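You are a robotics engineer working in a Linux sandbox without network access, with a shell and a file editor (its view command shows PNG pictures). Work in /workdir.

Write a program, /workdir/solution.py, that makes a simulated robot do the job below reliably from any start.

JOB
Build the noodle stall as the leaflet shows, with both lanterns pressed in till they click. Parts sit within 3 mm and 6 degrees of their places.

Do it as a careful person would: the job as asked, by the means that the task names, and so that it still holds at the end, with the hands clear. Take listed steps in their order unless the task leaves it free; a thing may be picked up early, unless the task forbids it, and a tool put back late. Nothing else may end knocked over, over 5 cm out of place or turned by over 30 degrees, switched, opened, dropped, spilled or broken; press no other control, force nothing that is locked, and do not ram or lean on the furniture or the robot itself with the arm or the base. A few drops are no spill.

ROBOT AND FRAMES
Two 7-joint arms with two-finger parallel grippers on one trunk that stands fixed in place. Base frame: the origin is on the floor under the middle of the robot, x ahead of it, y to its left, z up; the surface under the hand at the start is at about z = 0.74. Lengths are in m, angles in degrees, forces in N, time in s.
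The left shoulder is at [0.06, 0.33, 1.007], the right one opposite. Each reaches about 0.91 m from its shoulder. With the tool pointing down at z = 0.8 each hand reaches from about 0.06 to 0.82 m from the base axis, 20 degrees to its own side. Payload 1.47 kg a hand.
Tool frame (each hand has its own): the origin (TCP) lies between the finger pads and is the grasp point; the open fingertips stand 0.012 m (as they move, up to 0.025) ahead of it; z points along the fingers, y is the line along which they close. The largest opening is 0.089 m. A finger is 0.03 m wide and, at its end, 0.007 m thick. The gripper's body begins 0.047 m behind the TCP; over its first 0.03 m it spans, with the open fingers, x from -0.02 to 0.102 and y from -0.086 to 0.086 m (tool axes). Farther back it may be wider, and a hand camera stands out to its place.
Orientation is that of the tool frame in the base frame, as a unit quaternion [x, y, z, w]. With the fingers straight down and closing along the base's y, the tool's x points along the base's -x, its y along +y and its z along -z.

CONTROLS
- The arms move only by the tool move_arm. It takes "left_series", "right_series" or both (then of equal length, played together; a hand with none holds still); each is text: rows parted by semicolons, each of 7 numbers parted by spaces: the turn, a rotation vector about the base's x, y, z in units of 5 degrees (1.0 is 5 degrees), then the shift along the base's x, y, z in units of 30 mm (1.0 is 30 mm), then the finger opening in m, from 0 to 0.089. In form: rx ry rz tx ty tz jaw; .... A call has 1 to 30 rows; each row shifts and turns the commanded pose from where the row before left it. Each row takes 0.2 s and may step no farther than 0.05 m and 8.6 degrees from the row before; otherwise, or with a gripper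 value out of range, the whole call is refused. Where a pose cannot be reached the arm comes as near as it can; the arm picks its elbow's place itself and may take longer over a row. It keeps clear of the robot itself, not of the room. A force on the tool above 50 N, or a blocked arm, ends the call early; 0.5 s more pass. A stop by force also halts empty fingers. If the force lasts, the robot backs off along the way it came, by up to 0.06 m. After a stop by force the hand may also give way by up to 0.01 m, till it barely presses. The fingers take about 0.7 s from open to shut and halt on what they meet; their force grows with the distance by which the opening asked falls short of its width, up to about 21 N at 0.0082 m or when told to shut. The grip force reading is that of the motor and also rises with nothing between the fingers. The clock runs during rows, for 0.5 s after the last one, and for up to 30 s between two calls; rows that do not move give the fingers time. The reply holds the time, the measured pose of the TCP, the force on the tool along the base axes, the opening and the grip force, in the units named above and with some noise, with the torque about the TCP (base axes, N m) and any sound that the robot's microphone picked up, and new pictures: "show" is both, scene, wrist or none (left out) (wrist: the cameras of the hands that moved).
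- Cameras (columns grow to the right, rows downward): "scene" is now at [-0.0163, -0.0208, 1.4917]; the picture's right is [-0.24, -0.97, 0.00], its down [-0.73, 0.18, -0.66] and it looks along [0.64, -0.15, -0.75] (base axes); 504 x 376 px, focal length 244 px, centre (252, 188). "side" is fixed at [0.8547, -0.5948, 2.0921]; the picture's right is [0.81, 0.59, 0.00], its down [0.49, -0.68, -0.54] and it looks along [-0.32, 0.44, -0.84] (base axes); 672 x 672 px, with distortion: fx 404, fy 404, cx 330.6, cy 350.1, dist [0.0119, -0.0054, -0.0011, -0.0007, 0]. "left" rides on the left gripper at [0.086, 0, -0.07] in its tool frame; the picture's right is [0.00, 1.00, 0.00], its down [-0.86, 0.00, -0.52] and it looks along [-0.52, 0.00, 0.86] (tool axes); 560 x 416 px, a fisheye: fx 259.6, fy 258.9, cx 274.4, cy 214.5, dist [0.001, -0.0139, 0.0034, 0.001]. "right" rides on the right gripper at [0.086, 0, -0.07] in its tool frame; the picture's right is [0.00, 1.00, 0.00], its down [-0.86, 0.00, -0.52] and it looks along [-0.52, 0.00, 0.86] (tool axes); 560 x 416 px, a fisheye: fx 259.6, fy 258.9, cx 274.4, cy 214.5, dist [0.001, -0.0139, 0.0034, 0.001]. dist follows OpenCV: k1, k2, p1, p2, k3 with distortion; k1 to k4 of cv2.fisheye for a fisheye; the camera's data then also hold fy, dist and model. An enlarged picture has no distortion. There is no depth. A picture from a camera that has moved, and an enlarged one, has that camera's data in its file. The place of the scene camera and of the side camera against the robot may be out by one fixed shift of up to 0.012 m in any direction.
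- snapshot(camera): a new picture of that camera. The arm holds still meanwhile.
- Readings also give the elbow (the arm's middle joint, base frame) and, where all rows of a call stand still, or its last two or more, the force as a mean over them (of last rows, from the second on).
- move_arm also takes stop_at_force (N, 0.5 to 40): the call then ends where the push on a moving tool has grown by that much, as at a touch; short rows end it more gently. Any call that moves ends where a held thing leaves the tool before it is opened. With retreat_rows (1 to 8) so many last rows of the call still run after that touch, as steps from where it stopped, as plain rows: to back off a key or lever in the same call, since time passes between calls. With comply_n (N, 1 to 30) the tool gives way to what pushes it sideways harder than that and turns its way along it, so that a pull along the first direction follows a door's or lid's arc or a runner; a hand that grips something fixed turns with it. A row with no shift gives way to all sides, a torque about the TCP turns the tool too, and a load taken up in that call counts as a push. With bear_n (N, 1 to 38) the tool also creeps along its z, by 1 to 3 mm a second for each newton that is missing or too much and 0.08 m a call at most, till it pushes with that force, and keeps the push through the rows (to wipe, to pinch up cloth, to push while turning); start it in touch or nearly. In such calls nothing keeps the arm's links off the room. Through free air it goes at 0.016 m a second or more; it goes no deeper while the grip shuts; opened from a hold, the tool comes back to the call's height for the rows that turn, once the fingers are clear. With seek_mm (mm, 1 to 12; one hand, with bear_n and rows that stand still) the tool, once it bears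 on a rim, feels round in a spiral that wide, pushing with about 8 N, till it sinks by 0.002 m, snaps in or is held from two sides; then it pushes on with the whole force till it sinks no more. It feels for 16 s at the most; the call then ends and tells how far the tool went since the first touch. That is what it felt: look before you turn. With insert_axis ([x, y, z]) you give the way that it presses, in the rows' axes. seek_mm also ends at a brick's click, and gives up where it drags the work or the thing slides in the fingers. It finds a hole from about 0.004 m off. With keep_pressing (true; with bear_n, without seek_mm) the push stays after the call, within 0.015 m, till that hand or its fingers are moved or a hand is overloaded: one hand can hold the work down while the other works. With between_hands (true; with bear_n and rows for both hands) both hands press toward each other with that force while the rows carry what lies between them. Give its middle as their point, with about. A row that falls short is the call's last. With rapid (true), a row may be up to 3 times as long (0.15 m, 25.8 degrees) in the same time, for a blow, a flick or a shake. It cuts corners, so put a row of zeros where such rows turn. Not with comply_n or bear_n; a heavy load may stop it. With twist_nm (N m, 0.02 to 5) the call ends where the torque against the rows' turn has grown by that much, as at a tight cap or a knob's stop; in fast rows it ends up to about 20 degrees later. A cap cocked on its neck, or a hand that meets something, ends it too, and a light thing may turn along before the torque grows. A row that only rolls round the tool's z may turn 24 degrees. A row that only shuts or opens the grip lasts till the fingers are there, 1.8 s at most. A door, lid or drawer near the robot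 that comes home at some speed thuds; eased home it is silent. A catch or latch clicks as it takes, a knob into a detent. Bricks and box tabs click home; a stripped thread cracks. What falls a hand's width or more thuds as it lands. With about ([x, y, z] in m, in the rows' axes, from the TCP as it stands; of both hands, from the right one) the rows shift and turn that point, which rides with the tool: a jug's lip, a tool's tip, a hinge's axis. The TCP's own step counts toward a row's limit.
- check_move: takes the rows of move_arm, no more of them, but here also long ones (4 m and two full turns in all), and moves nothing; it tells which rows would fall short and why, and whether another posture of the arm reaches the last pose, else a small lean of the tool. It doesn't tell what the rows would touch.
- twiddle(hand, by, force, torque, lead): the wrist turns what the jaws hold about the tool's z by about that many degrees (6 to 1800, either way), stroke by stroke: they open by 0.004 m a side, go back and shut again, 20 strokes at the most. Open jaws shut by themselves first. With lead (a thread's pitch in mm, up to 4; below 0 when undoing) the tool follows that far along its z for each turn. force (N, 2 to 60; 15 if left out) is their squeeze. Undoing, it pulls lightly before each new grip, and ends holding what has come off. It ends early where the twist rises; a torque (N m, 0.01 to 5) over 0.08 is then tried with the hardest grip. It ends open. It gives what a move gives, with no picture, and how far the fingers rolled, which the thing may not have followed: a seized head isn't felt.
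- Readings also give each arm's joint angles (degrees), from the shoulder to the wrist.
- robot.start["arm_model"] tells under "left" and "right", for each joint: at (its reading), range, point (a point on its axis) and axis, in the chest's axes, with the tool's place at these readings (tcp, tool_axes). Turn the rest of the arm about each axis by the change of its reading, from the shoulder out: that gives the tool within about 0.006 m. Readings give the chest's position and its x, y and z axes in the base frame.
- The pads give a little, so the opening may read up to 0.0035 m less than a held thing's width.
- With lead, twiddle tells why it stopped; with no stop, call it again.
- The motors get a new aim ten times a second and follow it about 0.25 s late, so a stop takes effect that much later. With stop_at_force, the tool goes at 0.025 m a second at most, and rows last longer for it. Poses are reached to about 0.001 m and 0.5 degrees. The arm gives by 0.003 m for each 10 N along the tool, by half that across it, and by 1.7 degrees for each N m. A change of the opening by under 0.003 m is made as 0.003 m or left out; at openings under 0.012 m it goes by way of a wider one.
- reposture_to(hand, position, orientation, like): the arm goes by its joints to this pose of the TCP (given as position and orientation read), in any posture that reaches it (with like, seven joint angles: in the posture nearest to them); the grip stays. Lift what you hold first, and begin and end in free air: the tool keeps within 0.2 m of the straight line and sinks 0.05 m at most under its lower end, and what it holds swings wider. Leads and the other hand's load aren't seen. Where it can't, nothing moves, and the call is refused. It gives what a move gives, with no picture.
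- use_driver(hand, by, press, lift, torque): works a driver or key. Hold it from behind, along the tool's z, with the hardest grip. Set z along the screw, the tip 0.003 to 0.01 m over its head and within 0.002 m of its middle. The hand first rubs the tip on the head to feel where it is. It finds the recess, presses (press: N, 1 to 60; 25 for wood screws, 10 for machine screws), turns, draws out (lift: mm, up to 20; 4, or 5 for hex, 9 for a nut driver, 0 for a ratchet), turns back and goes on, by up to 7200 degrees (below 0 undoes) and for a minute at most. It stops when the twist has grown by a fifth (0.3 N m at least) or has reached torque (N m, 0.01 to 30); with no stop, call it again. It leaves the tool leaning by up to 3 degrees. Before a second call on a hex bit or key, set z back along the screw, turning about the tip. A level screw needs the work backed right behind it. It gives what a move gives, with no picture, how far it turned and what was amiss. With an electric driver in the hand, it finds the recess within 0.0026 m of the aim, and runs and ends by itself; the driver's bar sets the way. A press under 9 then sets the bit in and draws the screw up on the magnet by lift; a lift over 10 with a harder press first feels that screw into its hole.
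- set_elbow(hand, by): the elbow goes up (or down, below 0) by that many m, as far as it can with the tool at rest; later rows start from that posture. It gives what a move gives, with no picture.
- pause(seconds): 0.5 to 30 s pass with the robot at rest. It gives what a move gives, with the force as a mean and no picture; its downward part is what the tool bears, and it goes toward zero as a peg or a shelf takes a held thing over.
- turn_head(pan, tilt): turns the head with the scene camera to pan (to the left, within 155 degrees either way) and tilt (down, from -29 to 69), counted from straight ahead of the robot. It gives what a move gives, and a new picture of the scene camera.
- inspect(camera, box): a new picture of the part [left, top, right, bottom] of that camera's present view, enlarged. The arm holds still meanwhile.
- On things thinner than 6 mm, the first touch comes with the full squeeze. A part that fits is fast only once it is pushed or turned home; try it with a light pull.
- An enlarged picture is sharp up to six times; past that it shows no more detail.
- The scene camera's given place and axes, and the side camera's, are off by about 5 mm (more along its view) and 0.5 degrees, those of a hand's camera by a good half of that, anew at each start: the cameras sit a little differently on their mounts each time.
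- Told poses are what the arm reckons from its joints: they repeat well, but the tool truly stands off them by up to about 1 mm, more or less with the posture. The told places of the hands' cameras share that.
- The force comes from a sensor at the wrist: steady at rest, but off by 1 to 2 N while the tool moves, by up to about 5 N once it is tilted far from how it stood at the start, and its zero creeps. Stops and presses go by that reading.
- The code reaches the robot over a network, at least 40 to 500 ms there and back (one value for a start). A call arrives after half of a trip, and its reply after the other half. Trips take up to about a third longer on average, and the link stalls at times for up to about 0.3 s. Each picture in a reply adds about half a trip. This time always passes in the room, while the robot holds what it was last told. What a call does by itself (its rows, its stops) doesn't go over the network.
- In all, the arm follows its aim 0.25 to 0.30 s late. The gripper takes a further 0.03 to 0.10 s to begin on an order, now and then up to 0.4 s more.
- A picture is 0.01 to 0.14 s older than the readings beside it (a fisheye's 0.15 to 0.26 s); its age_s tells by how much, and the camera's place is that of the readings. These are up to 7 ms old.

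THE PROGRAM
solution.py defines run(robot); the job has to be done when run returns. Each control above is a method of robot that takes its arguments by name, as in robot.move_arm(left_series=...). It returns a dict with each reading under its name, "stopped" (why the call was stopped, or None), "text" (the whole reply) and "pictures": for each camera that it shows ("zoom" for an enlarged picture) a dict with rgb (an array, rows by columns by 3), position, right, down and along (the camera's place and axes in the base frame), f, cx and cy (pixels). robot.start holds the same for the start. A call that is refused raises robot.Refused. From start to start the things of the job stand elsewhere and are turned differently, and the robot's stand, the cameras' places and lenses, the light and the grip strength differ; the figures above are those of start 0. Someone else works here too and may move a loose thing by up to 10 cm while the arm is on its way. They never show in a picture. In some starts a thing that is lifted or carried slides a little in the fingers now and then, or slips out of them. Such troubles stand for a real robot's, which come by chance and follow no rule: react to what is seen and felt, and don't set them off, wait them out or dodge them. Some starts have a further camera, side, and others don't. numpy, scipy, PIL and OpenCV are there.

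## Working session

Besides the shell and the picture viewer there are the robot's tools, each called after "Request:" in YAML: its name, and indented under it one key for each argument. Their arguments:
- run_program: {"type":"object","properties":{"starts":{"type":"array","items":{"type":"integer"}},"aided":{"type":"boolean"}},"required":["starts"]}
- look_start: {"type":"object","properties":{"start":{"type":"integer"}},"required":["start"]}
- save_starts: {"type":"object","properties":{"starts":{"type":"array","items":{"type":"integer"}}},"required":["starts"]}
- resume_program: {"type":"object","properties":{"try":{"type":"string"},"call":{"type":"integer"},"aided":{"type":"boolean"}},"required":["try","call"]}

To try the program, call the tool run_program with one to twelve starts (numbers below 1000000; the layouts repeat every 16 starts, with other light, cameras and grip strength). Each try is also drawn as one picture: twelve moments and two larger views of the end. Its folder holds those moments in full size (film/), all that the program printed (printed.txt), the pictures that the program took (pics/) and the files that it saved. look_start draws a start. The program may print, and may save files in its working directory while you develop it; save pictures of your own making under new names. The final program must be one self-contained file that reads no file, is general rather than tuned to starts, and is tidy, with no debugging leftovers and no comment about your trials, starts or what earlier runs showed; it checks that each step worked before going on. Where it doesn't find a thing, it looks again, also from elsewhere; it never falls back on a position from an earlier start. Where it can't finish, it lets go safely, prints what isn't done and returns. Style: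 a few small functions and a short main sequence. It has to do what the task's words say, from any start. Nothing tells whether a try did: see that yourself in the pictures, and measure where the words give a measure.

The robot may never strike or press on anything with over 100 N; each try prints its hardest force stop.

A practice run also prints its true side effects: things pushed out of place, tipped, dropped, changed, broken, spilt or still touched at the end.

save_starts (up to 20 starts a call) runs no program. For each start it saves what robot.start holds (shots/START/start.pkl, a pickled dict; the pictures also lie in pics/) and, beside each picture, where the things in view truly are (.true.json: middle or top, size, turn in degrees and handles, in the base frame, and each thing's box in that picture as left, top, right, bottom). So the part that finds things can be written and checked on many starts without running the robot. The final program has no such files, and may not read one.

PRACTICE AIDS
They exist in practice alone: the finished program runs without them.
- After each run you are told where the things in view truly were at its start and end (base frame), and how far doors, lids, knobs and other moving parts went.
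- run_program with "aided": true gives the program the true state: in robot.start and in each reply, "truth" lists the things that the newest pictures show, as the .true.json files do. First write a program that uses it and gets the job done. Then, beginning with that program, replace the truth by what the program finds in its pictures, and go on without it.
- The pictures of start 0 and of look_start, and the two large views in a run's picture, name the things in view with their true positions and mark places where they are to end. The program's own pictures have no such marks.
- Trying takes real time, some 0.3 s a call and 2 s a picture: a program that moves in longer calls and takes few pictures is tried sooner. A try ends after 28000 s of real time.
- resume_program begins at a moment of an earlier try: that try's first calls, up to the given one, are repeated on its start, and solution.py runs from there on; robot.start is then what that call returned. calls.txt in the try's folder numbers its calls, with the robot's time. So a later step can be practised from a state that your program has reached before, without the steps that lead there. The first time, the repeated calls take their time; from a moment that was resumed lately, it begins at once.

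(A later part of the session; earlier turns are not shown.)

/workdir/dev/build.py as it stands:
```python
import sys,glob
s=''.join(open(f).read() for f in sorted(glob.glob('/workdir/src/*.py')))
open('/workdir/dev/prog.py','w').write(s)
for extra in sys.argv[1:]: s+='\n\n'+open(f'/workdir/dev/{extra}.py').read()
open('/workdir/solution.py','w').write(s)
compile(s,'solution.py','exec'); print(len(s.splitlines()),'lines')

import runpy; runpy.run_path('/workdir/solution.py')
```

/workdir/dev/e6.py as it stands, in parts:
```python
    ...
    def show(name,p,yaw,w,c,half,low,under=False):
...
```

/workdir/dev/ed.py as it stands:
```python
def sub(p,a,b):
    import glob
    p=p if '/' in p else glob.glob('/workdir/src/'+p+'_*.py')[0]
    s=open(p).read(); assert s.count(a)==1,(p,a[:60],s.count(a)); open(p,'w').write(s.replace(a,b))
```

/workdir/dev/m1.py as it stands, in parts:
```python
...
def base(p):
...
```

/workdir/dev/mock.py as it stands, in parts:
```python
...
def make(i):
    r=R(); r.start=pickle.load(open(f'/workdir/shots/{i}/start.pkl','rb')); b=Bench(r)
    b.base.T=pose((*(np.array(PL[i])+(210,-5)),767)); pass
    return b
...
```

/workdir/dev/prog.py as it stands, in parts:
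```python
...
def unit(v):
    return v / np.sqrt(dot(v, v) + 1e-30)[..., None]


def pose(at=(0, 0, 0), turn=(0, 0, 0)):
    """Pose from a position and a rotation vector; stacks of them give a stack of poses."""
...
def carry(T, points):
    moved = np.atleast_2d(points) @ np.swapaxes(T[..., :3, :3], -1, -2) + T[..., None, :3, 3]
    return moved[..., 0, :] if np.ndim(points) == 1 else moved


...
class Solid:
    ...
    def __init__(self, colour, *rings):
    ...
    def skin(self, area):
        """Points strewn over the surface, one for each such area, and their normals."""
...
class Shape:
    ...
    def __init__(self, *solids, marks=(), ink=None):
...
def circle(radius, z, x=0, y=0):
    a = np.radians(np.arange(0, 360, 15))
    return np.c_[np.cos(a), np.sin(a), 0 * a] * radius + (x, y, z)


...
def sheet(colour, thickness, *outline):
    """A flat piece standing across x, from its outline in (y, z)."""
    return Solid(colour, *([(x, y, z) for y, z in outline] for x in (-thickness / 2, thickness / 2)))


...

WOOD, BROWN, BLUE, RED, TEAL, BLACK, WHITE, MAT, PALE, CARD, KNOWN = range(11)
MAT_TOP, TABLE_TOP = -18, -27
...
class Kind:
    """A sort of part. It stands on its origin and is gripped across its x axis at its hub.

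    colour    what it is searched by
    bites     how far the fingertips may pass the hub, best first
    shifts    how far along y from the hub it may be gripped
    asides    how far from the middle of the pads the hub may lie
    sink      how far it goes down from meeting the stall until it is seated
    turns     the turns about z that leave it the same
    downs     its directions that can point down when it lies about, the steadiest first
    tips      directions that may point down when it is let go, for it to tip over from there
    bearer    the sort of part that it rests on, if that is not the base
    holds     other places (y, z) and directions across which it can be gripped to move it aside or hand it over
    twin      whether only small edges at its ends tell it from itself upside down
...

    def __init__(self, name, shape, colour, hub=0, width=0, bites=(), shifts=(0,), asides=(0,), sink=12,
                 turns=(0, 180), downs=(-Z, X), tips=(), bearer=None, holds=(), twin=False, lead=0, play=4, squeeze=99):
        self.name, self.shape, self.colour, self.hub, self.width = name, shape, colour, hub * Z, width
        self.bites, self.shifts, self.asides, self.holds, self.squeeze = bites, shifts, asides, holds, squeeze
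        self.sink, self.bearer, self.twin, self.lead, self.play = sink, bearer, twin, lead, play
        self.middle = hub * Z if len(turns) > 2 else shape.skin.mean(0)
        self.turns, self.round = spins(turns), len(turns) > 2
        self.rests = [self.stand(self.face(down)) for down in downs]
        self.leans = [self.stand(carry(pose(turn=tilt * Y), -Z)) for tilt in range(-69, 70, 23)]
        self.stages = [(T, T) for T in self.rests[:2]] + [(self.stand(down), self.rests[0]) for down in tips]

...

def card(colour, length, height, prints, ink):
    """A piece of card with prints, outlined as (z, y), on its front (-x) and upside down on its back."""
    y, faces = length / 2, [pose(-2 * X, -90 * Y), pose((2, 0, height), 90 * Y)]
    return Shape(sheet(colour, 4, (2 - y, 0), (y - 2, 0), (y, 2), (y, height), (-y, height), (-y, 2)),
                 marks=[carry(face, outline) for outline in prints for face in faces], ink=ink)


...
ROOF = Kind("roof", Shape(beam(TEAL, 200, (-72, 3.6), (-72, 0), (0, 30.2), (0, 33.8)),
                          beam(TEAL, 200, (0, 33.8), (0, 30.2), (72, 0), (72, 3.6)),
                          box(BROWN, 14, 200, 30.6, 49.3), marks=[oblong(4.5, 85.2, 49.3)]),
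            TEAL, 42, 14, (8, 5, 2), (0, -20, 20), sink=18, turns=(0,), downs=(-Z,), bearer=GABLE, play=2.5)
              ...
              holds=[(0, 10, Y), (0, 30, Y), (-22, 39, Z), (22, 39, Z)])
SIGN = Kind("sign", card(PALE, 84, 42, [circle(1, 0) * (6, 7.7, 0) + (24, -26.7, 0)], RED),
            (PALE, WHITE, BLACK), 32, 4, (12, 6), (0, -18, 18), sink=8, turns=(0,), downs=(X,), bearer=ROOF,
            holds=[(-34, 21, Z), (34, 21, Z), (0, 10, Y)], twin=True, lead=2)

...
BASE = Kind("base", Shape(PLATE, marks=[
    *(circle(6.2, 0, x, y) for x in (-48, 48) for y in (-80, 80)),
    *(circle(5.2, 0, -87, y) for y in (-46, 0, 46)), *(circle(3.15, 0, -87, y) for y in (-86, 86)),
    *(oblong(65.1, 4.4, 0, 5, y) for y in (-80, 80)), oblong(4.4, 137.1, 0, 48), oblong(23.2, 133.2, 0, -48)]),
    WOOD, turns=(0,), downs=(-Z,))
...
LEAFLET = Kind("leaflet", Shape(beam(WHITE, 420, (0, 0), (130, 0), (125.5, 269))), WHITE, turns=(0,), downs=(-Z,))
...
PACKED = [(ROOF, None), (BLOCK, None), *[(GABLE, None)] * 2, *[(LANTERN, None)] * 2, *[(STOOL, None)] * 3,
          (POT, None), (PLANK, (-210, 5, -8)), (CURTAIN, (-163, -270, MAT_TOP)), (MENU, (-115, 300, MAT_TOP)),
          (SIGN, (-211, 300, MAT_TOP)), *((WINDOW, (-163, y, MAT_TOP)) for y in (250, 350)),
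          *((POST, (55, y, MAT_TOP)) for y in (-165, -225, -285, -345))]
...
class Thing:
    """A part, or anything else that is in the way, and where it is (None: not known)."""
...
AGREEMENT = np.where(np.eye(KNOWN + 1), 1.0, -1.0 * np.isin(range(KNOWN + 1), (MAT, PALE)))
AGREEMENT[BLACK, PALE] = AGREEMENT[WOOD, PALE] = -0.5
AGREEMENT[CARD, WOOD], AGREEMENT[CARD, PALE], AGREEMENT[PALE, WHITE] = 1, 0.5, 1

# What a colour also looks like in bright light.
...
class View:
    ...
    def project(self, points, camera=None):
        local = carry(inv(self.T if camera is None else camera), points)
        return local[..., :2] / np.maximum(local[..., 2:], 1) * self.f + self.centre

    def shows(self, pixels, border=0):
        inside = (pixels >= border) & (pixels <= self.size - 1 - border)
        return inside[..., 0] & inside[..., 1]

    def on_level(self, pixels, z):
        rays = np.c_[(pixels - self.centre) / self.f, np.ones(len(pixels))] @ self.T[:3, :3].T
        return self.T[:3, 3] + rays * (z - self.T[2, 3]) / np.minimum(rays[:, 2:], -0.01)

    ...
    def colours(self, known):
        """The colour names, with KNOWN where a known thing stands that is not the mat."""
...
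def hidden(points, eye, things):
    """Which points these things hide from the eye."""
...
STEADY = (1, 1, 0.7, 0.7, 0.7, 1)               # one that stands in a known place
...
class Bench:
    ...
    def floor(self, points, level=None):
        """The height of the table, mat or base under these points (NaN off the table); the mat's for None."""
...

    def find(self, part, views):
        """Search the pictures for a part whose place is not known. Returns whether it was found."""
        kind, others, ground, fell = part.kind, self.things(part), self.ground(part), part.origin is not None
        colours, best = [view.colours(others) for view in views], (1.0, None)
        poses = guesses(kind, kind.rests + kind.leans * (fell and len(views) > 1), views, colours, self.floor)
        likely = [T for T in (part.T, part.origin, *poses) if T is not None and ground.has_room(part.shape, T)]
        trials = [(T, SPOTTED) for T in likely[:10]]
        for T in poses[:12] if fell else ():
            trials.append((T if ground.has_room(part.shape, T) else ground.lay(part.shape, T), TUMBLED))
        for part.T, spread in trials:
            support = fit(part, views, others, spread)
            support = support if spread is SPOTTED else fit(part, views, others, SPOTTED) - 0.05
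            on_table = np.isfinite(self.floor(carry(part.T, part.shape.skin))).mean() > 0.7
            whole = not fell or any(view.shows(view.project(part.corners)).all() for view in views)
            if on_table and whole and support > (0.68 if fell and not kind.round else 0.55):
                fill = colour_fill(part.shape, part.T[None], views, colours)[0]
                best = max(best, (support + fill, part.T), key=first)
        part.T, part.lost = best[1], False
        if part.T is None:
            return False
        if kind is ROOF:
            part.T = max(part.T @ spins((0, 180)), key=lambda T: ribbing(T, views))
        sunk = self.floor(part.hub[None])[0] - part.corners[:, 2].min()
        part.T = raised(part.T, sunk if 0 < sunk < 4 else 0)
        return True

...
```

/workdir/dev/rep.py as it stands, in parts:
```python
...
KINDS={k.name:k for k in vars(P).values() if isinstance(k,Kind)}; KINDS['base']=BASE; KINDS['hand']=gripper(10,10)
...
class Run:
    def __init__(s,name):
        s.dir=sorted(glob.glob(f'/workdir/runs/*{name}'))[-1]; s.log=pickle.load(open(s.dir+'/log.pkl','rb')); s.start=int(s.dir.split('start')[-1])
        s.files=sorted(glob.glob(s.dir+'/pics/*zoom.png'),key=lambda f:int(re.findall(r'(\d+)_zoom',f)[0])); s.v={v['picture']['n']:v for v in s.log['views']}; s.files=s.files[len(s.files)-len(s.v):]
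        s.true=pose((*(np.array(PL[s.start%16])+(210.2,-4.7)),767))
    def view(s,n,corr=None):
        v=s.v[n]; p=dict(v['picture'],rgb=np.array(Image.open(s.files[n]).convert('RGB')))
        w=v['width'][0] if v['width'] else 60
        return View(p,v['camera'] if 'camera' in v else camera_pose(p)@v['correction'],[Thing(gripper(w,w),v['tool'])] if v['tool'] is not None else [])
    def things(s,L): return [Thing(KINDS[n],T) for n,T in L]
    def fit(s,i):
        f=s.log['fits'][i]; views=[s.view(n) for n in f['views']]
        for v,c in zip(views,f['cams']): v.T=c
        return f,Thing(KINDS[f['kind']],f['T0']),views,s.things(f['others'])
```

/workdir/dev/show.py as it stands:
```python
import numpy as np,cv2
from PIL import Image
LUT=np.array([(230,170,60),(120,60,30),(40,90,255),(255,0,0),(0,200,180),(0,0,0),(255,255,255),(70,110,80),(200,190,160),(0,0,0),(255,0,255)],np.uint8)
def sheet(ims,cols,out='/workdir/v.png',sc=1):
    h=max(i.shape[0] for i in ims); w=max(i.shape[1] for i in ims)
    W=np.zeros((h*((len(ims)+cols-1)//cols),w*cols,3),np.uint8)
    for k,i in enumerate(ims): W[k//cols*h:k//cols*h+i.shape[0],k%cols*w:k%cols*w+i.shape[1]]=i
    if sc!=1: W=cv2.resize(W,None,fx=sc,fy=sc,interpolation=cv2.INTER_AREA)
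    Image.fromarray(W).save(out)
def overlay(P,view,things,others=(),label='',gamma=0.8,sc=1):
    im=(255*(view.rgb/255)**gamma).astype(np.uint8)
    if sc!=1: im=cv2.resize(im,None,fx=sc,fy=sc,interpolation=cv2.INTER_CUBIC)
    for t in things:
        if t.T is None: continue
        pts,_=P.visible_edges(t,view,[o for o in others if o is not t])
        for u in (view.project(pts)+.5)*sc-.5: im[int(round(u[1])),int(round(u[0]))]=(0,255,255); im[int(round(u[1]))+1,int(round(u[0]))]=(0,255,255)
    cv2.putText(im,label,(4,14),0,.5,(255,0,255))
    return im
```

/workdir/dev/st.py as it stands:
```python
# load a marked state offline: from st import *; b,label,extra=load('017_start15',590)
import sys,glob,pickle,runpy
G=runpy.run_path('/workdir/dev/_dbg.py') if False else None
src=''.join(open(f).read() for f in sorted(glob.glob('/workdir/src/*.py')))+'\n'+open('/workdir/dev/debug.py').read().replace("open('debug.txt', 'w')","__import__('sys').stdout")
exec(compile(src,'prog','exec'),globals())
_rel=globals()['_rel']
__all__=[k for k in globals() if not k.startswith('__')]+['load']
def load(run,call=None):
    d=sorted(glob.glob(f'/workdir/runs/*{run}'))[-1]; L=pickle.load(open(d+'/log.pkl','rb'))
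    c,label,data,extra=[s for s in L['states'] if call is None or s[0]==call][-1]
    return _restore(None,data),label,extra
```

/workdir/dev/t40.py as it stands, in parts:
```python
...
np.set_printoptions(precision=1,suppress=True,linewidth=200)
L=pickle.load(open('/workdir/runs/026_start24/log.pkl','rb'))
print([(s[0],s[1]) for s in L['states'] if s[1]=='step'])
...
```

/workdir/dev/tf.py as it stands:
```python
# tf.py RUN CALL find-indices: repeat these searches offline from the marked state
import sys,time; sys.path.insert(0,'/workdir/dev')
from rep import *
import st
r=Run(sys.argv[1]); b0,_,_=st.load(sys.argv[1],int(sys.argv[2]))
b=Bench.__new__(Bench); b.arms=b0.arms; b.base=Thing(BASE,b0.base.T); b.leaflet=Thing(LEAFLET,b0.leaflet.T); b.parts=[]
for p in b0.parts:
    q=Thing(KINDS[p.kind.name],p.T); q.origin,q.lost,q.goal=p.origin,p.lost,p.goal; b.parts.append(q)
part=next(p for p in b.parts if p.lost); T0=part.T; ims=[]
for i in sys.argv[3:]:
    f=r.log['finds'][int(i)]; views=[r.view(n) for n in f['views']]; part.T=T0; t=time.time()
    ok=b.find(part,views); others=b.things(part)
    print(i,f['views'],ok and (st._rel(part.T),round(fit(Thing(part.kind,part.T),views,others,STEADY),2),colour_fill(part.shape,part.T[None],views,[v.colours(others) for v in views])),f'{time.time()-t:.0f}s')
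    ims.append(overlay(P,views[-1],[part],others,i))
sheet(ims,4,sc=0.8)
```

View /workdir/v.png

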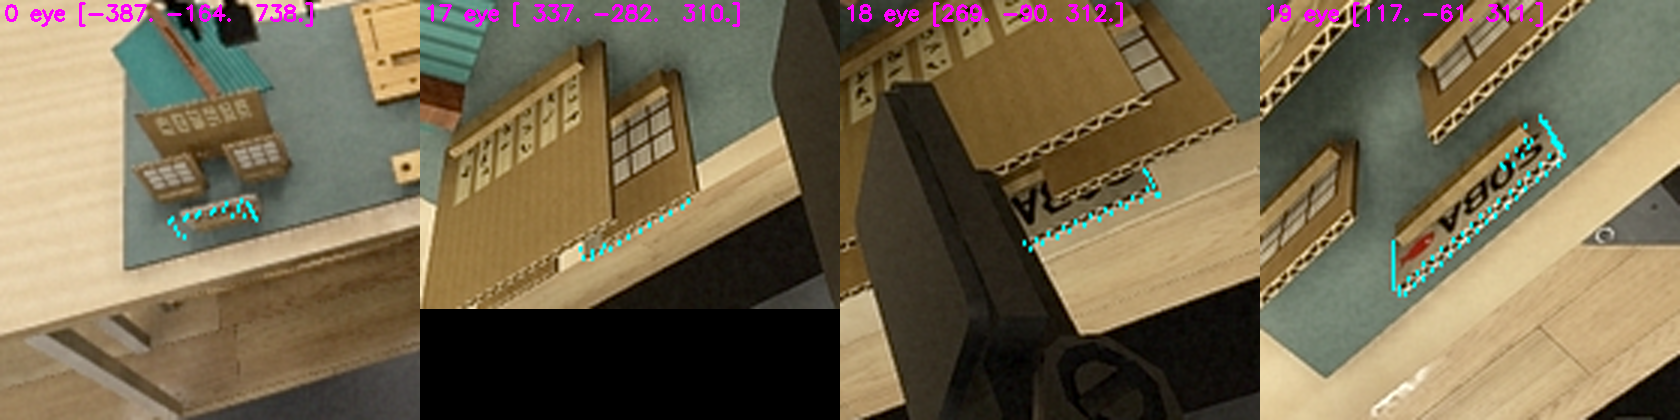

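```bash
cd /workdir/dev; python3 - <<'EOF'
from rep import *
ims=[]
for name in ('045_start78','045_start71','045_start68'):
    r=Run(name); i=max(i for i,f in enumerate(r.log['fits']) if f['kind']=='sign'); f,t,views,others=r.fit(i); t.T=f['T']
    for v in views[1:]:
        u=v.project(t.hub).astype(int); eye=carry(inv(t.T),v.T[:3,3]); h=int(min(200,v.f/norm(eye)*70)); s=np.s_[max(u[1]-h,0):u[1]+h,max(u[0]-h,0):u[0]+h]
        im=cv2.resize(overlay(P,v,[t],others)[s],(400,400),interpolation=cv2.INTER_CUBIC); cv2.putText(im,f'eye {eye.round()}',(4,20),0,.7,(255,0,255),2); ims.append(im)
sheet(ims,3)
EOF
```

```text
(no output)
```

View /workdir/v.png

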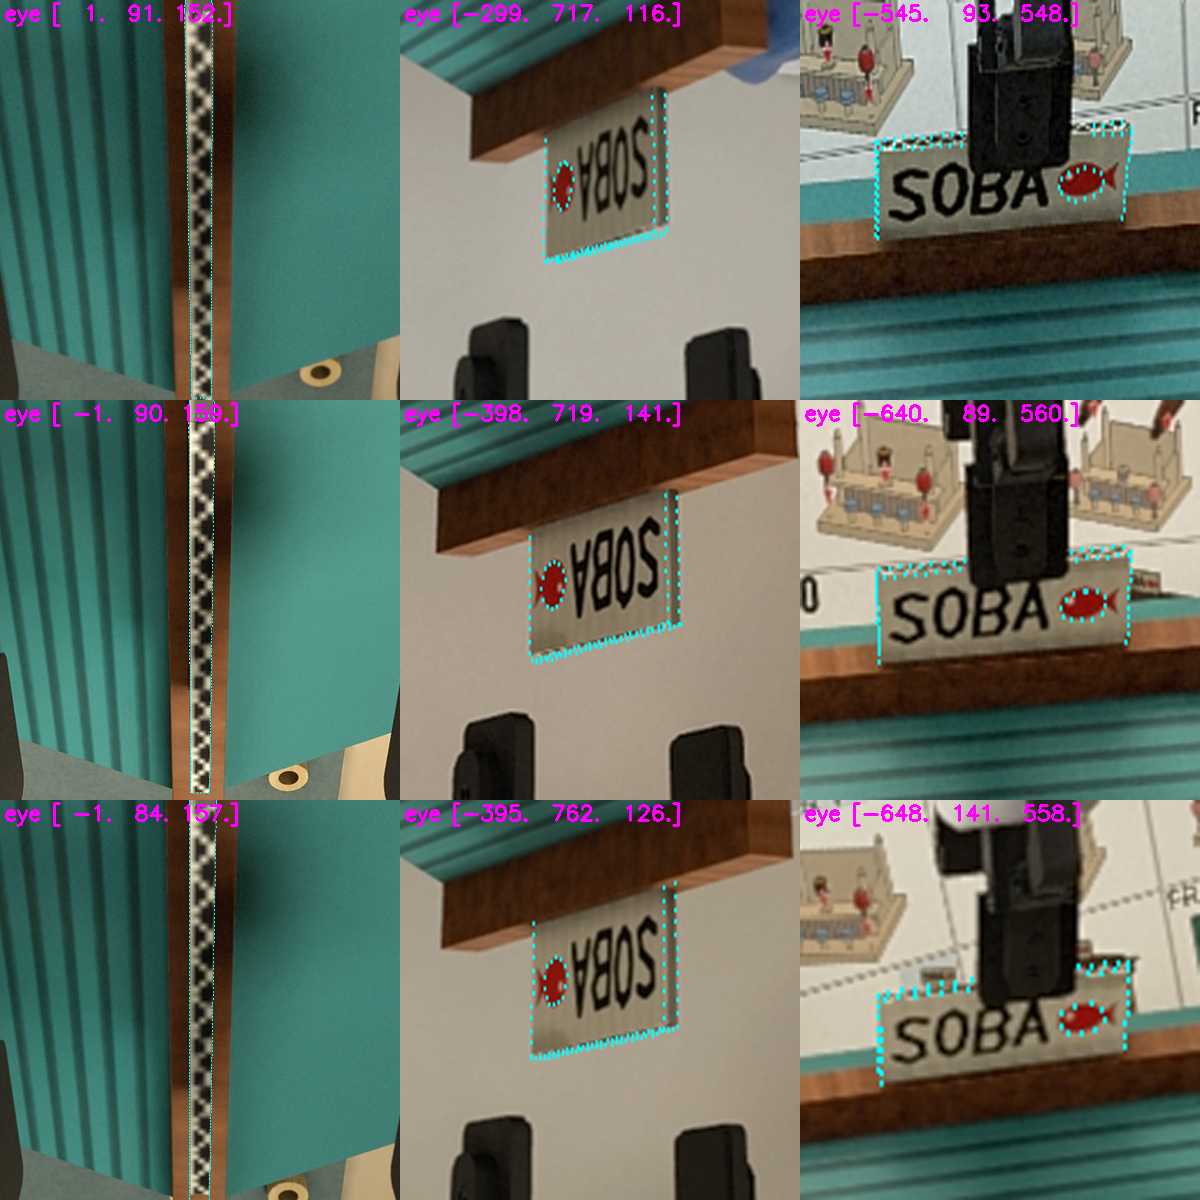

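```bash
cd /workdir; ls; ls runs | head -8; ls runs/002*/pics | head -30; python3 - <<'EOF'
import json,glob
f=sorted(glob.glob('/workdir/shots/*/pics/*scene*.true.json'))[0]
for t in (lambda d: d if isinstance(d,list) else d.get('things',d))(json.load(open(f))): print(str(t)[:400])
EOF
```

```text
all_scene.png
dev
pics
runs
shots
solution.py
src
start0
truth_all.txt
v.png
v1.png
002_start15
003_start15
004_start5
005_start5
006_start15
007_start5
008_start5
009_start0
000_left.json
000_left.png
000_right.json
000_right.png
000_scene.json
000_scene.png
000_side.json
000_side.png
001_zoom.json
001_zoom.png
002_zoom.json
002_zoom.png
003_zoom.json
003_zoom.png
004_zoom.json
004_zoom.png
005_zoom.json
005_zoom.png
006_zoom.json
006_zoom.png
007_zoom.json
007_zoom.png
008_zoom.json
008_zoom.png
{'name': 'stall post', 'centre': [0.73, -0.322, 0.817], 'size': [0.012, 0.012, 0.136], 'yaw': -90.0, 'tilt': 0, 'foot_top_z': [0.749, 0.885], 'box': [279, 142, 284, 166]}
{'name': 'stall post', 'centre': [0.73, -0.382, 0.817], 'size': [0.012, 0.012, 0.136], 'yaw': -90.0, 'tilt': 0, 'foot_top_z': [0.749, 0.885]}
{'name': 'stall post', 'centre': [0.73, -0.442, 0.817], 'size': [0.012, 0.012, 0.136], 'yaw': -90.0, 'tilt': 0, 'foot_top_z': [0.749, 0.885]}
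{'name': 'stall post', 'centre': [0.73, -0.502, 0.817], 'size': [0.012, 0.012, 0.136], 'yaw': -90.0, 'tilt': 0, 'foot_top_z': [0.749, 0.885]}
{'name': 'peg stool', 'centre': [0.672, -0.404, 0.77], 'size': [0.024, 0.024, 0.042], 'yaw': -91.0, 'tilt': 0, 'foot_top_z': [0.749, 0.791], 'box': [301, 165, 307, 174]}
{'name': 'peg stool', 'centre': [0.778, -0.344, 0.761], 'size': [0.024, 0.024, 0.042], 'yaw': -42.0, 'tilt': 0, 'foot_top_z': [0.74, 0.782]}
{'name': 'peg stool', 'centre': [0.553, -0.587, 0.761], 'size': [0.024, 0.024, 0.042], 'yaw': -111.0, 'tilt': 0, 'foot_top_z': [0.74, 0.782], 'box': [353, 178, 360, 188]}
{'name': 'menu wall', 'centre': [0.56, 0.143, 0.803], 'size': [0.136, 0.004, 0.108], 'yaw': -90.0, 'tilt': 0, 'foot_top_z': [0.749, 0.857], 'box': [146, 196, 192, 219]}
{'name': 'window wall', 'centre': [0.512, 0.193, 0.788], 'size': [0.064, 0.004, 0.078], 'yaw': -90.0, 'tilt': 0, 'foot_top_z': [0.749, 0.827], 'box': [144, 217, 169, 234]}
{'name': 'window wall', 'centre': [0.512, 0.093, 0.788], 'size': [0.064, 0.004, 0.078], 'yaw': -90.0, 'tilt': 0, 'foot_top_z': [0.749, 0.827], 'box': [175, 211, 198, 228]}
{'name': 'counter block', 'centre': [0.541, -0.13, 0.775], 'size': [0.132, 0.022, 0.052], 'yaw': 89.0, 'tilt': 0, 'foot_top_z': [0.749, 0.801], 'box': [229, 195, 265, 213]}
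{'name': 'counter plank', 'centre': [0.465, -0.152, 0.762], 'size': [0.188, 0.036, 0.007], 'yaw': -90.0, 'tilt': 0, 'foot_top_z': [0.759, 0.766], 'box': [231, 212, 284, 231]}
{'name': 'noodle pot', 'centre': [0.417, -0.136, 0.755], 'size': [0.024, 0.024, 0.031], 'yaw': 30.0, 'tilt': 0, 'foot_top_z': [0.74, 0.771], 'box': [253, 231, 260, 240]}
{'name': 'gable beam', 'centre': [0.596, -0.364, 0.774], 'size': [0.014, 0.138, 0.051], 'yaw': 151.0, 'tilt': 0, 'foot_top_z': [0.749, 0.8], 'box': [283, 178, 318, 192]}
{'name': 'gable beam', 'centre': [0.448, -0.363, 0.774], 'size': [0.014, 0.138, 0.051], 'yaw': -26.0, 'tilt': 0, 'foot_top_z': [0.749, 0.8], 'box': [295, 207, 334, 221]}
{'name': 'shop curtain', 'centre': [0.512, -0.427, 0.77], 'size': [0.186, 0.006, 0.042], 'yaw': -90.0, 'tilt': 0, 'foot_top_z': [0.749, 0.791], 'box': [302, 189, 348, 203]}
```

```bash
cd /workdir; cd dev; python3 - <<'EOF'
from rep import *
# the sharpest pictures of the leaflet from the hand cameras, rectified
r=Run('046_start76'); f=r.log['finds'][2]; others=r.things(f['others']); L=next(o for o in others if o.kind is LEAFLET)
S=3.6; ys,zs=np.meshgrid(np.arange(210,-210,-1/S),np.arange(269,0,-1/S)); pts=np.stack([zs*125.5/269,ys,zs],-1).reshape(-1,3); W=carry(L.T,pts)
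out=np.zeros(ys.shape+(3,),np.float32); best=np.zeros(ys.shape)
n0=L.T[:3,:3]@unit(np.array([-269,0,125.5]))
for n in r.v:
    v=r.view(n); u=v.project(W); d=v.T[:3,3]-W; loc=carry(inv(v.T),W)
    q=(v.f/loc[:,2].clip(1)*np.sqrt((unit(d)@n0).clip(0))*v.shows(u,2)*(loc[:,2]>20)*(u[:,1]<v.size[1]*0.7)).reshape(ys.shape)
    if q.max()<0.5: continue
    sub=np.arange(0,len(W),1); hid=np.zeros(len(W),bool); k=q.ravel()>best.ravel()
    hid[k]=hidden(W[k],v.T[:3,3],[o for o in others if o is not L]); q[hid.reshape(ys.shape)]=0
    im=cv2.remap(v.rgb,u.reshape(ys.shape+(2,)).astype(np.float32),None,cv2.INTER_CUBIC); k=q>best; out[k]=im[k]; best[k]=q[k]
Image.fromarray(out.clip(0,255).astype(np.uint8)).save('/workdir/v.png')
EOF
```

```text
(no output)
```

View /workdir/v.png

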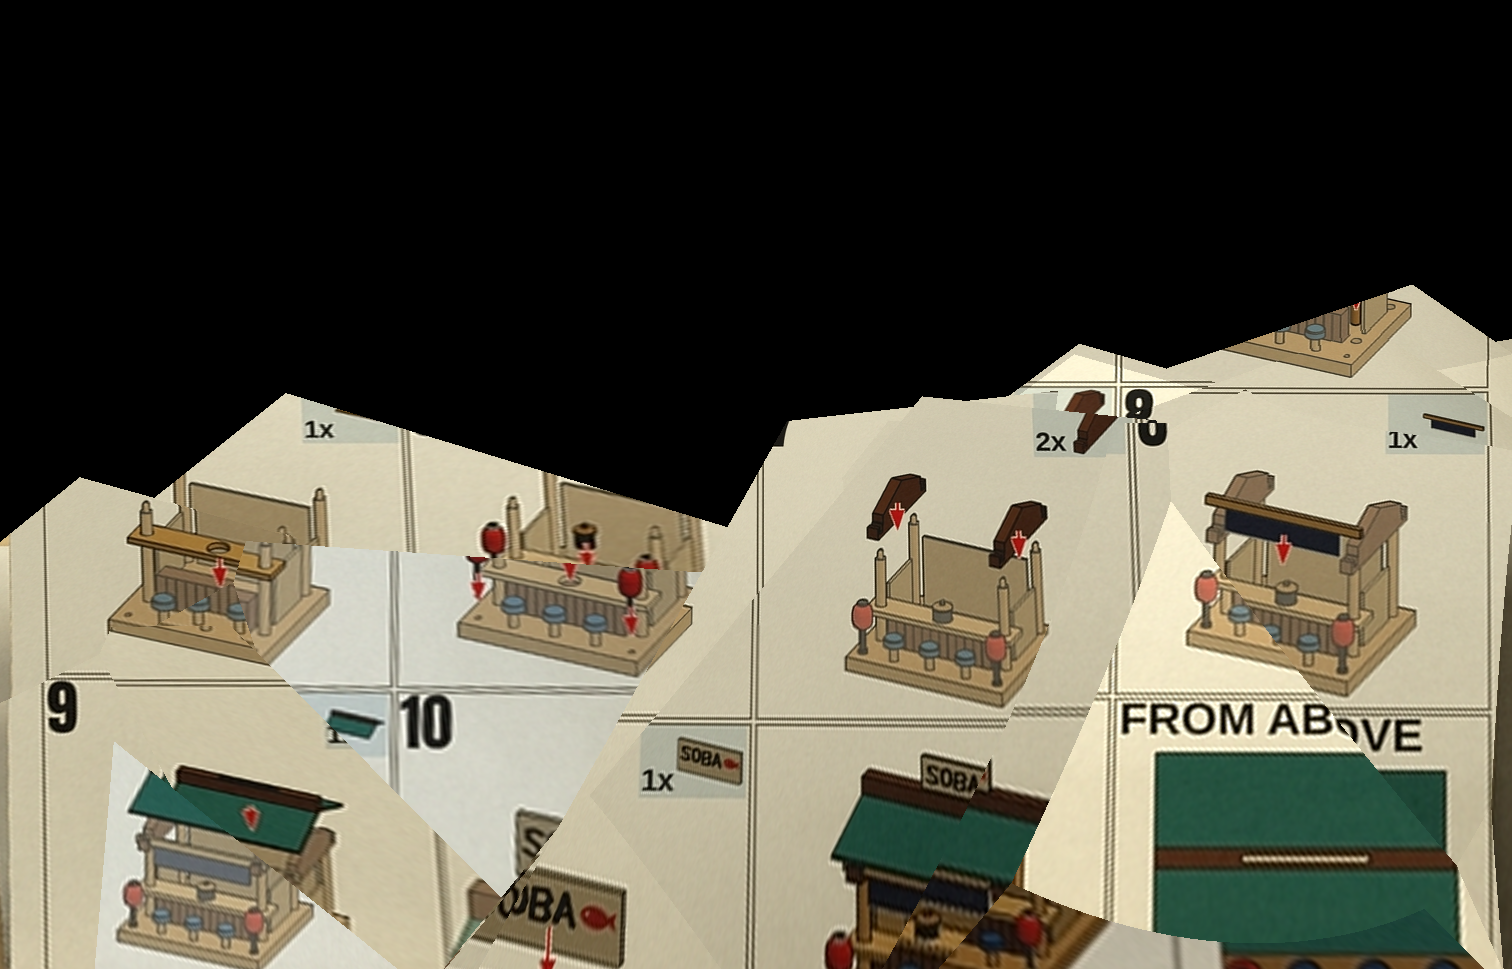

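```bash
cd /workdir/dev; ls; python3 - <<'EOF'
from ed import sub
sub('b',"WOOD, BROWN, BLUE, RED, TEAL, BLACK, WHITE, MAT, PALE, CARD, KNOWN = range(11)","WOOD, BROWN, BLUE, RED, TEAL, BLACK, WHITE, MAT, PALE, CARD, TABLE, KNOWN = range(12)")
sub('b','''    colour    what it is searched by
''','''    colour    what it is searched by
    middle    the point round which that colour shows
''')
sub('b','''    def __init__(self, name, shape, colour, hub=0, width=0, bites=(), shifts=(0,), asides=(0,), sink=12,
                 turns=(0, 180), downs=(-Z, X), tips=(), bearer=None, holds=(), twin=False, lead=0, play=4, squeeze=99):
''','''    def __init__(self, name, shape, colour, hub=0, width=0, bites=(), shifts=(0,), asides=(0,), sink=12,
                 turns=(0, 180), downs=(-Z, X), tips=(), bearer=None, holds=(), twin=False, lead=0, play=4,
                 squeeze=99, middle=()):
''')
sub('b',"self.middle = hub * Z if len(turns) > 2 else shape.skin.mean(0)","self.middle = np.array(middle or (self.hub if len(turns) > 2 else shape.skin.mean(0)))")
sub('b','''def card(colour, length, height, prints, ink):
    """A piece of card with prints, outlined as (z, y), on its front (-x) and upside down on its back."""
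    y, faces = length / 2, [pose(-2 * X, -90 * Y), pose((2, 0, height), 90 * Y)]
''','''def card(colour, length, height, prints, ink, axis=Y):
    """A piece of card with prints, outlined as (z, y), on its front (-x) and, turned about the axis, on its back."""
    y, faces = length / 2, pose(height / 2 * Z, [0 * axis, 180 * axis]) @ pose((-2, 0, -height / 2), -90 * Y)
''')
sub('b','''SIGN = Kind("sign", card(PALE, 84, 42, [circle(1, 0) * (6, 7.7, 0) + (24, -26.7, 0)], RED),
            (PALE, WHITE, BLACK), 32, 4, (12, 6), (0, -18, 18), sink=8, turns=(0,), downs=(X,), bearer=ROOF,
            holds=[(-34, 21, Z), (34, 21, Z), (0, 10, Y)], twin=True, lead=2)''','''SIGN = Kind("sign", card(PALE, 84, 42, [circle(1, 0) * (6, 7.7, 0) + (24, -26.7, 0)], RED, Z),
            (PALE, WHITE, RED, BROWN), 32, 4, (12, 6), (0, -18, 18), sink=8, turns=(0,), downs=(X,), bearer=ROOF,
            holds=[(-34, 21, Z), (34, 21, Z), (0, 10, Y)], twin=True, lead=2, middle=(-2, -26.7, 24))''')
sub('c','''AGREEMENT[CARD, WOOD], AGREEMENT[CARD, PALE], AGREEMENT[PALE, WHITE] = 1, 0.5, 1
''','''AGREEMENT[:, TABLE] = AGREEMENT[:, PALE].clip(None, 0)
AGREEMENT[CARD, [WOOD, PALE]], AGREEMENT[PALE, [WHITE, BLACK, TABLE]] = (1, 0.5), (1, 0.7, 0.3)
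''')
sub('f','''    def find(self, part, views):''','''    def colours(self, view, known):
        """The view's colour names, with TABLE for what is pale beside the mat."""
        names = view.colours(known)
        pale = np.argwhere(names == PALE)
        on_mat = self.floor(view.on_level(pale[:, ::-1], self.floor(None))) > self.floor(None) - 1
        names[tuple(pale[~on_mat].T)] = TABLE
        return names

    def find(self, part, views):''')
sub('f',"colours, best = [view.colours(others) for view in views], (1.0, None)","colours, best = [self.colours(view, others) for view in views], (1.0, None)")
sub('/workdir/dev/show.py',"(0,0,0),(255,0,255)]","(0,0,0),(140,130,170),(255,0,255)]")
sub('/workdir/dev/tf.py',"[v.colours(others) for v in views]","[b.colours(v,others) for v in views]")
sub('/workdir/dev/tf.py',"b0,_,_=st.load(sys.argv[1],int(sys.argv[2]))","b0,_,_=st.load(*(sys.argv[2].split(':')[0],int(sys.argv[2].split(':')[1])) if ':' in sys.argv[2] else (sys.argv[1],int(sys.argv[2])))")
EOF
python3 build.py debug; grep -n "middle" ../src/*.py | cut -c1-140; python3 tf.py 046_start76 045_start76:1031 0 1 2 3 4 5 6 7 9 10 21 31
```

```text
_d.py
_r.py
att.py
base5.pkl
build.py
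cache
debug.py
drop.py
dropper.py
droprun.py
e1.py
e2.py
e3.py
e4.py
e5.py
e6.py
ed.py
end.py
explib.py
fits.py
goon.py
lg.py
m1.py
m2.py
m3.py
m4.py
m5.py
m6.py
m7.py
m8.py
meas.py
mk.py
mock.py
mont.py
o1.txt
o2.txt
p.py
par.py
prog.py
ps.py
rep.py
resume.py
rf.py
s_menu.py
s_one.py
show.py
src_ctx11
src_ctx7
src_ctx9
st.py
sv.py
t1.py
t10.py
t11.py
t12.py
t13.py
t14.py
t15.py
t16.py
t17.py
t2.py
t20.py
t21.py
t22.py
t23.py
t24.py
t25.py
t26.py
t27.py
t28.py
t29.py
t3.py
t30.py
t31.py
t32.py
t33.py
t34.py
t4.py
t40.py
t41.py
t42.py
t43.py
t44.py
t45.py
t46.py
t47.py
t48.py
t49.py
t5.py
t50.py
t51.py
t6.py
t7.py
t8.py
t9.py
tf.py
tw.py
x.py
x1.py
x2.py
x3.py
x4.py
1963 lines
../src/b_kit.py:14:    middle    the point round which that colour shows
../src/b_kit.py:17:    asides    how far from the middle of the pads the hub may lie
../src/b_kit.py:32:                 squeeze=99, middle=()):
../src/b_kit.py:36:        self.middle = np.array(middle or (self.hub if len(turns) > 2 else shape.skin.mean(0)))
../src/b_kit.py:49:        """Its pose on a level floor at z = 0, with that direction down and its middle over the origin."""
../src/b_kit.py:50:        T = pose(turn=swing(down, -Z)) @ pose(-self.middle)
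../src/b_kit.py:112:            holds=[(-34, 21, Z), (34, 21, Z), (0, 10, Y)], twin=True, lead=2, middle=(-2, -26.7, 24))
../src/b_kit.py:114:# The base and the bench round it, measured from the middle of the four post holes.
../src/b_kit.py:173:        """How far its middle is from that pose, and by how much it is turned from it."""
../src/b_kit.py:175:        middle = (self.shape.corners.min(0) + self.shape.corners.max(0)) / 2
../src/b_kit.py:176:        return carry(offset, middle) - middle, norm(rotvec(offset))
../src/c_vision.py:239:        height = floor(None) + carry(rest, kind.middle)[2]
../src/d_arm.py:263:    middle = ((low + high) / 2).clip(half, size - half)
../src/d_arm.py:264:    corners = np.r_[middle - half, middle + half].astype(int).tolist()
../src/e_plan.py:44:        middle = carry(T, shape.skin.mean(0))
../src/e_plan.py:46:        poses = pose(middle, tilts) @ pose(-middle) @ T
0 [0] False 2s
1 [0, 1] ('[-187.   264.1  -18.2] tilt 1.0 yaw 179.8', np.float64(0.9), array([0.28])) 4s
2 [0, 1, 2] ('[-185.9  265.8  -18.4] tilt 0.3 yaw 0.8', np.float64(0.94), array([0.48])) 7s
3 [1, 2, 3] ('[-185.8  264.5  -17.5] tilt 1.3 yaw 0.8', np.float64(0.91), array([0.48])) 6s
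4 [2, 3, 4] ('[-186.   264.6  -17.5] tilt 0.8 yaw 0.6', np.float64(0.93), array([0.53])) 6s
5 [3, 4, 5] ('[-186.5  263.9  -18.3] tilt 1.0 yaw 0.7', np.float64(0.92), array([0.56])) 7s
6 [4, 5, 6] ('[-186.2  263.2  -16.9] tilt 2.9 yaw 2.5', np.float64(0.92), array([0.51])) 6s
7 [5, 6, 7] ('[-186.9  264.1  -18.8] tilt 1.2 yaw 0.0', np.float64(0.97), array([0.53])) 5s
9 [8, 9] False 3s
10 [11] False 1s
21 [24, 25, 26] False 4s
31 [35, 36, 37] False 5s
```

```bash
cd /workdir/dev; cat dropper.py droprun.py rf.py | cut -c1-260
```

```text
# DEVELOPMENT ONLY: lets go of parts on purpose. _DROPS: kind name -> list of (share of the way, tilt about tool x)
@_wrap(Bench, 'travel')
def _(old, s, arm, T, onward=()):
    todo = _DROPS.get(arm.load.kind.name) if arm.load and onward else None
    if not todo: return old(s, arm, T, onward)
    share, tilt = todo.pop(0)
    if share is None: return old(s, arm, T, onward)
    path = route(arm, T, s.ground(arm.load), arm.outline(), onward); n = max(3, int(len(path) * share))
    arm.follow(path[:n - 2])
    if tilt: arm.move(raised(arm.aim @ pose(turn=tilt * X), 15)); path = [arm.aim] * (n + 3)
    arm.jaw = 40; arm.send(arm.rows(path[n - 2:n + 2])); arm.send([STILL] * 3)
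    part, arm.load, arm.aim, arm.jaw = arm.load, None, arm.T, 0; part.lost = True; _S['troubles'] = _S.get('troubles', 0) - 1
    _say('  DROPPED', _rel(part.T))
    raise Trouble('let go on purpose')
@_wrap(_G, 'upside_down')
def _(old, *a):
    r = old(*a); _say('  upside_down', r, a[1].n); return r
@_wrap(_G, 'hand_over')
def _(old, b, move):
    _mark('handover'); _say('  HANDOVER', move.arm.side, move.grip.pose[:3, 3], '->', move.relay.grip.pose[:3, 3]); return old(b, move)
def _go(b, label, extra):
    for kind, goal in unfinished(b)[:_COUNT]: build_in(b, kind, goal)
    withdraw(b)
# DEVELOPMENT ONLY: drops in a whole run
@_wrap(_G, 'build')
def _(old, b):
    rng = np.random.default_rng(int(abs(b.base.T[0, 3]) * 1000)); u = lambda: (rng.uniform(0.2, 0.55), 0); no = (None, 0)
    _DROPS.update(eval(_PLAN))
    for i, (kind, goal) in enumerate(unfinished(b)):
        if i in _STEPS: build_in(b, kind, goal)
# rf.py RUN FIND#...: run find again offline (as for a dropped part); overlays to v.png
from rep import *
import mock
r=Run(sys.argv[1]); ims=[]
for i in map(int,sys.argv[2:]):
    f=r.log['finds'][i]; views=[r.view(n) for n in f['views']]; K=KINDS[f['kind']]
    others=r.things(f['others']); b=mock.make(r.start%16); b.base.T=[t for t in others if t.kind is BASE][0].T; b.leaflet.T=[t for t in others if t.kind is LEAFLET][0].T
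    b.parts=[t for t in others if t.kind in [k for k,_ in PACKED]]; part=Thing(K); part.origin=pose((0,0,-500)); B=inv(b.base.T)
    log=[]; old=P.fit
    def spy(t,v,o,s,*a,**k):
        r_=old(t,v,o,s,*a,**k); log.append((r_,t.T)); return r_
    P.fit=spy; t=time.time(); ok=b.find(part,views); P.fit=old
    colours=[v.colours(others) for v in views]
    print(i,K.name,f['views'],ok,f'{time.time()-t:.0f}s',ok and (carry(B@part.T,K.middle),(B@part.T)[:3,2]))
    for s,T in sorted(log,key=lambda e:-e[0])[:3]: print('    ',f'{s:.2f}',colour_fill(K.shape,T[None],views,colours),carry(B@T,K.middle).round(),(B@T)[:3,2])
    ims.append(overlay(P,views[-1],[part],others+[part],str(i)))
sheet(ims,4,sc=0.7)
```

```bash
cd /workdir/dev; cat > reg.py <<'EOF'
from rep import *
import mock,os
k=0
for d in sorted(glob.glob('/workdir/runs/0*')):
    if not os.path.exists(d+'/log.pkl') or d<'/workdir/runs/026' or '046' in d: continue
    try: r=Run(d.split('/')[-1])
    except Exception: continue
    for i,f in enumerate(r.log['finds']):
        if len(f['views'])>3 or f['kind'] not in ('sign','menu wall','window wall','curtain') or f['T'] is None or abs(f['T'][2,2])>0.98: continue
        k+=1
        if k%2!=int(sys.argv[1]): continue
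        try:
            views=[r.view(n) for n in f['views']]; K=KINDS[f['kind']]; others=r.things(f['others']); b=mock.make(r.start%16)
            b.base.T=[t for t in others if t.kind is BASE][0].T; b.leaflet.T=[t for t in others if t.kind is LEAFLET][0].T
        except Exception as e: continue
        b.parts=[t for t in others if t.kind in [k for k,_ in PACKED]]; part=Thing(K); part.origin=pose((0,0,-500)); B=inv(b.base.T); m=K.shape.skin.mean(0)
        ok=b.find(part,views); old=Thing(K,f['T']); so=fit(old,views,others,STEADY)
        d_=ok and norm(carry(part.T-old.T,m))
        if not ok or d_>5: print(d.split('/')[-1],i,K.name,len(views),'old',carry(B@old.T,m).round(),f'{so:.2f}','new',ok and (carry(B@part.T,m).round(),round(fit(part,views,others,STEADY),2)),flush=True)
        else: print('.',end='',flush=True)
EOF
time (OMP_NUM_THREADS=1 python3 reg.py 0 > o1.txt 2>&1 & OMP_NUM_THREADS=1 python3 reg.py 1 > o2.txt 2>&1; wait); cat o1.txt; echo; cat o2.txt
```

```text
.030_start36 13 menu wall 1 old [-329.  -50.  -27.] 0.39 new False
030_start36 15 menu wall 1 old [-328. -224.  -25.] 0.44 new False
030_start36 17 menu wall 1 old [-325. -272.  -15.] 0.40 new False
030_start36 19 menu wall 1 old [-327. -329.  -18.] 0.38 new False
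030_start36 21 menu wall 1 old [-326. -322.  -23.] 0.48 new False
..045_start76 20 sign 2 old [112. 260. -12.] 0.58 new (array([-186.,  266.,    3.]), np.float64(0.95))
045_start76 26 sign 2 old [101. 141. -17.] 0.60 new (array([-187.,  259.,    4.]), np.float64(0.85))

.030_start36 12 menu wall 3 old [-326.   86.  -16.] 0.86 new (array([-128.,  280.,   26.]), np.float64(0.95))
030_start36 14 menu wall 1 old [-329. -109.   -6.] 0.38 new False
030_start36 16 menu wall 1 old [-329. -267.  -16.] 0.41 new False
030_start36 18 menu wall 1 old [-329. -295.  -17.] 0.41 new False
030_start36 20 menu wall 1 old [-326. -325.  -21.] 0.47 new False
...045_start76 24 sign 3 old [-250.   78.   -6.] 0.59 new (array([157., 170.,  -3.]), np.float64(0.72))
045_start78 14 curtain 1 old [-156. -269.    6.] 0.82 new False
real	0m17.789s
user	0m30.490s
sys	0m1.031s
```

```bash
cd /workdir/dev; python3 - <<'EOF'
from ed import sub
sub('c','''# What a colour also looks like in bright light.
LIT = {BROWN: [WOOD], CARD: [WOOD, WHITE], PALE: [WHITE]}''','''# What a colour also looks like in bright light, or where it is printed on.
ALIKE = {BROWN: [WOOD], CARD: [WOOD, WHITE], PALE: [WHITE], WHITE: [WOOD, BROWN, BLUE, RED, TEAL]}''')
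sub('c','*LIT.get(','*ALIKE.get(')
EOF
python3 build.py debug; python3 tf.py 045_start76 1031 24; cat _d.py drop.py | cut -c1-300
python3 - <<'EOF'
import pickle,glob
for n in ('045_start77','045_start73','045_start72','045_start70'):
    print(n,[s[:2] for s in pickle.load(open(f'/workdir/runs/{n}/log.pkl','rb'))['states']][-4:])
EOF
```

```text
1963 lines
24 [339, 340, 341] ('[157.6 165.3 -23.6] tilt 2.7 yaw 178.8', np.float64(0.75), array([0.57])) 5s
_COUNT=2
_DROPS={'menu wall':[(0.3,0)]}
# DEVELOPMENT ONLY: lets go of parts on purpose. _DROPS: kind name -> list of (share of the way, tilt about tool x)
@_wrap(Bench, 'travel')
def _(old, s, arm, T, onward=()):
    todo = _DROPS.get(arm.load.kind.name) if arm.load and onward else None
    if not todo: return old(s, arm, T, onward)
    share, tilt = todo.pop(0)
    if share is None: return old(s, arm, T, onward)
    path = route(arm, T, s.ground(arm.load), arm.outline(), onward); n = max(3, int(len(path) * share))
    arm.follow(path[:n - 2])
    if tilt: arm.move(raised(arm.aim @ pose(turn=tilt * X), 15)); path = [arm.aim] * (n + 3)
    arm.jaw = 40; arm.send(arm.rows(path[n - 2:n + 2])); arm.send([STILL] * 3)
    part, arm.load, arm.aim, arm.jaw = arm.load, None, arm.T, 0; part.lost = True; _S['troubles'] = _S.get('troubles', 0) - 1
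    _say('  DROPPED', _rel(part.T))
    raise Trouble('let go on purpose')
@_wrap(_G, 'upside_down')
def _(old, *a):
    r = old(*a); _say('  upside_down', r, a[1].n); return r
@_wrap(_G, 'hand_over')
def _(old, b, move):
    _mark('handover'); _say('  HANDOVER', move.arm.side, move.grip.pose[:3, 3], '->', move.relay.grip.pose[:3, 3]); return old(b, move)
def _go(b, label, extra):
    for kind, goal in unfinished(b)[:_COUNT]: build_in(b, kind, goal)
    withdraw(b)
# drop.py RUN CALL COUNT DROPS
import sys,subprocess
open('/workdir/dev/_d.py','w').write(f'_COUNT={sys.argv[3]}\n_DROPS={sys.argv[4]}\n'+open('/workdir/dev/dropper.py').read())
subprocess.run(['python3','/workdir/dev/resume.py',sys.argv[1],sys.argv[2],'_d'],check=True)
045_start77 [(794, 'insert'), (817, 'step'), (827, 'insert'), (855, 'mishap')]
045_start73 [(788, 'insert'), (812, 'step'), (820, 'insert'), (845, 'mishap')]
045_start72 [(779, 'insert'), (800, 'step'), (809, 'insert'), (837, 'mishap')]
045_start70 [(842, 'insert'), (865, 'step'), (879, 'insert'), (903, 'mishap')]
```

```bash
cd /workdir/dev; cat >> tf.py <<'EOF'
if len(sys.argv)==4: sheet([overlay(P,v,[part,b.leaflet],[],i) for v in views]+[LUT[b.colours(v,others)] for v in views],len(views),sc=0.8)
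EOF
python3 tf.py 045_start76 1031 24
```

```text
24 [339, 340, 341] ('[157.6 165.3 -23.6] tilt 2.7 yaw 178.8', np.float64(0.75), array([0.57])) 5s
```

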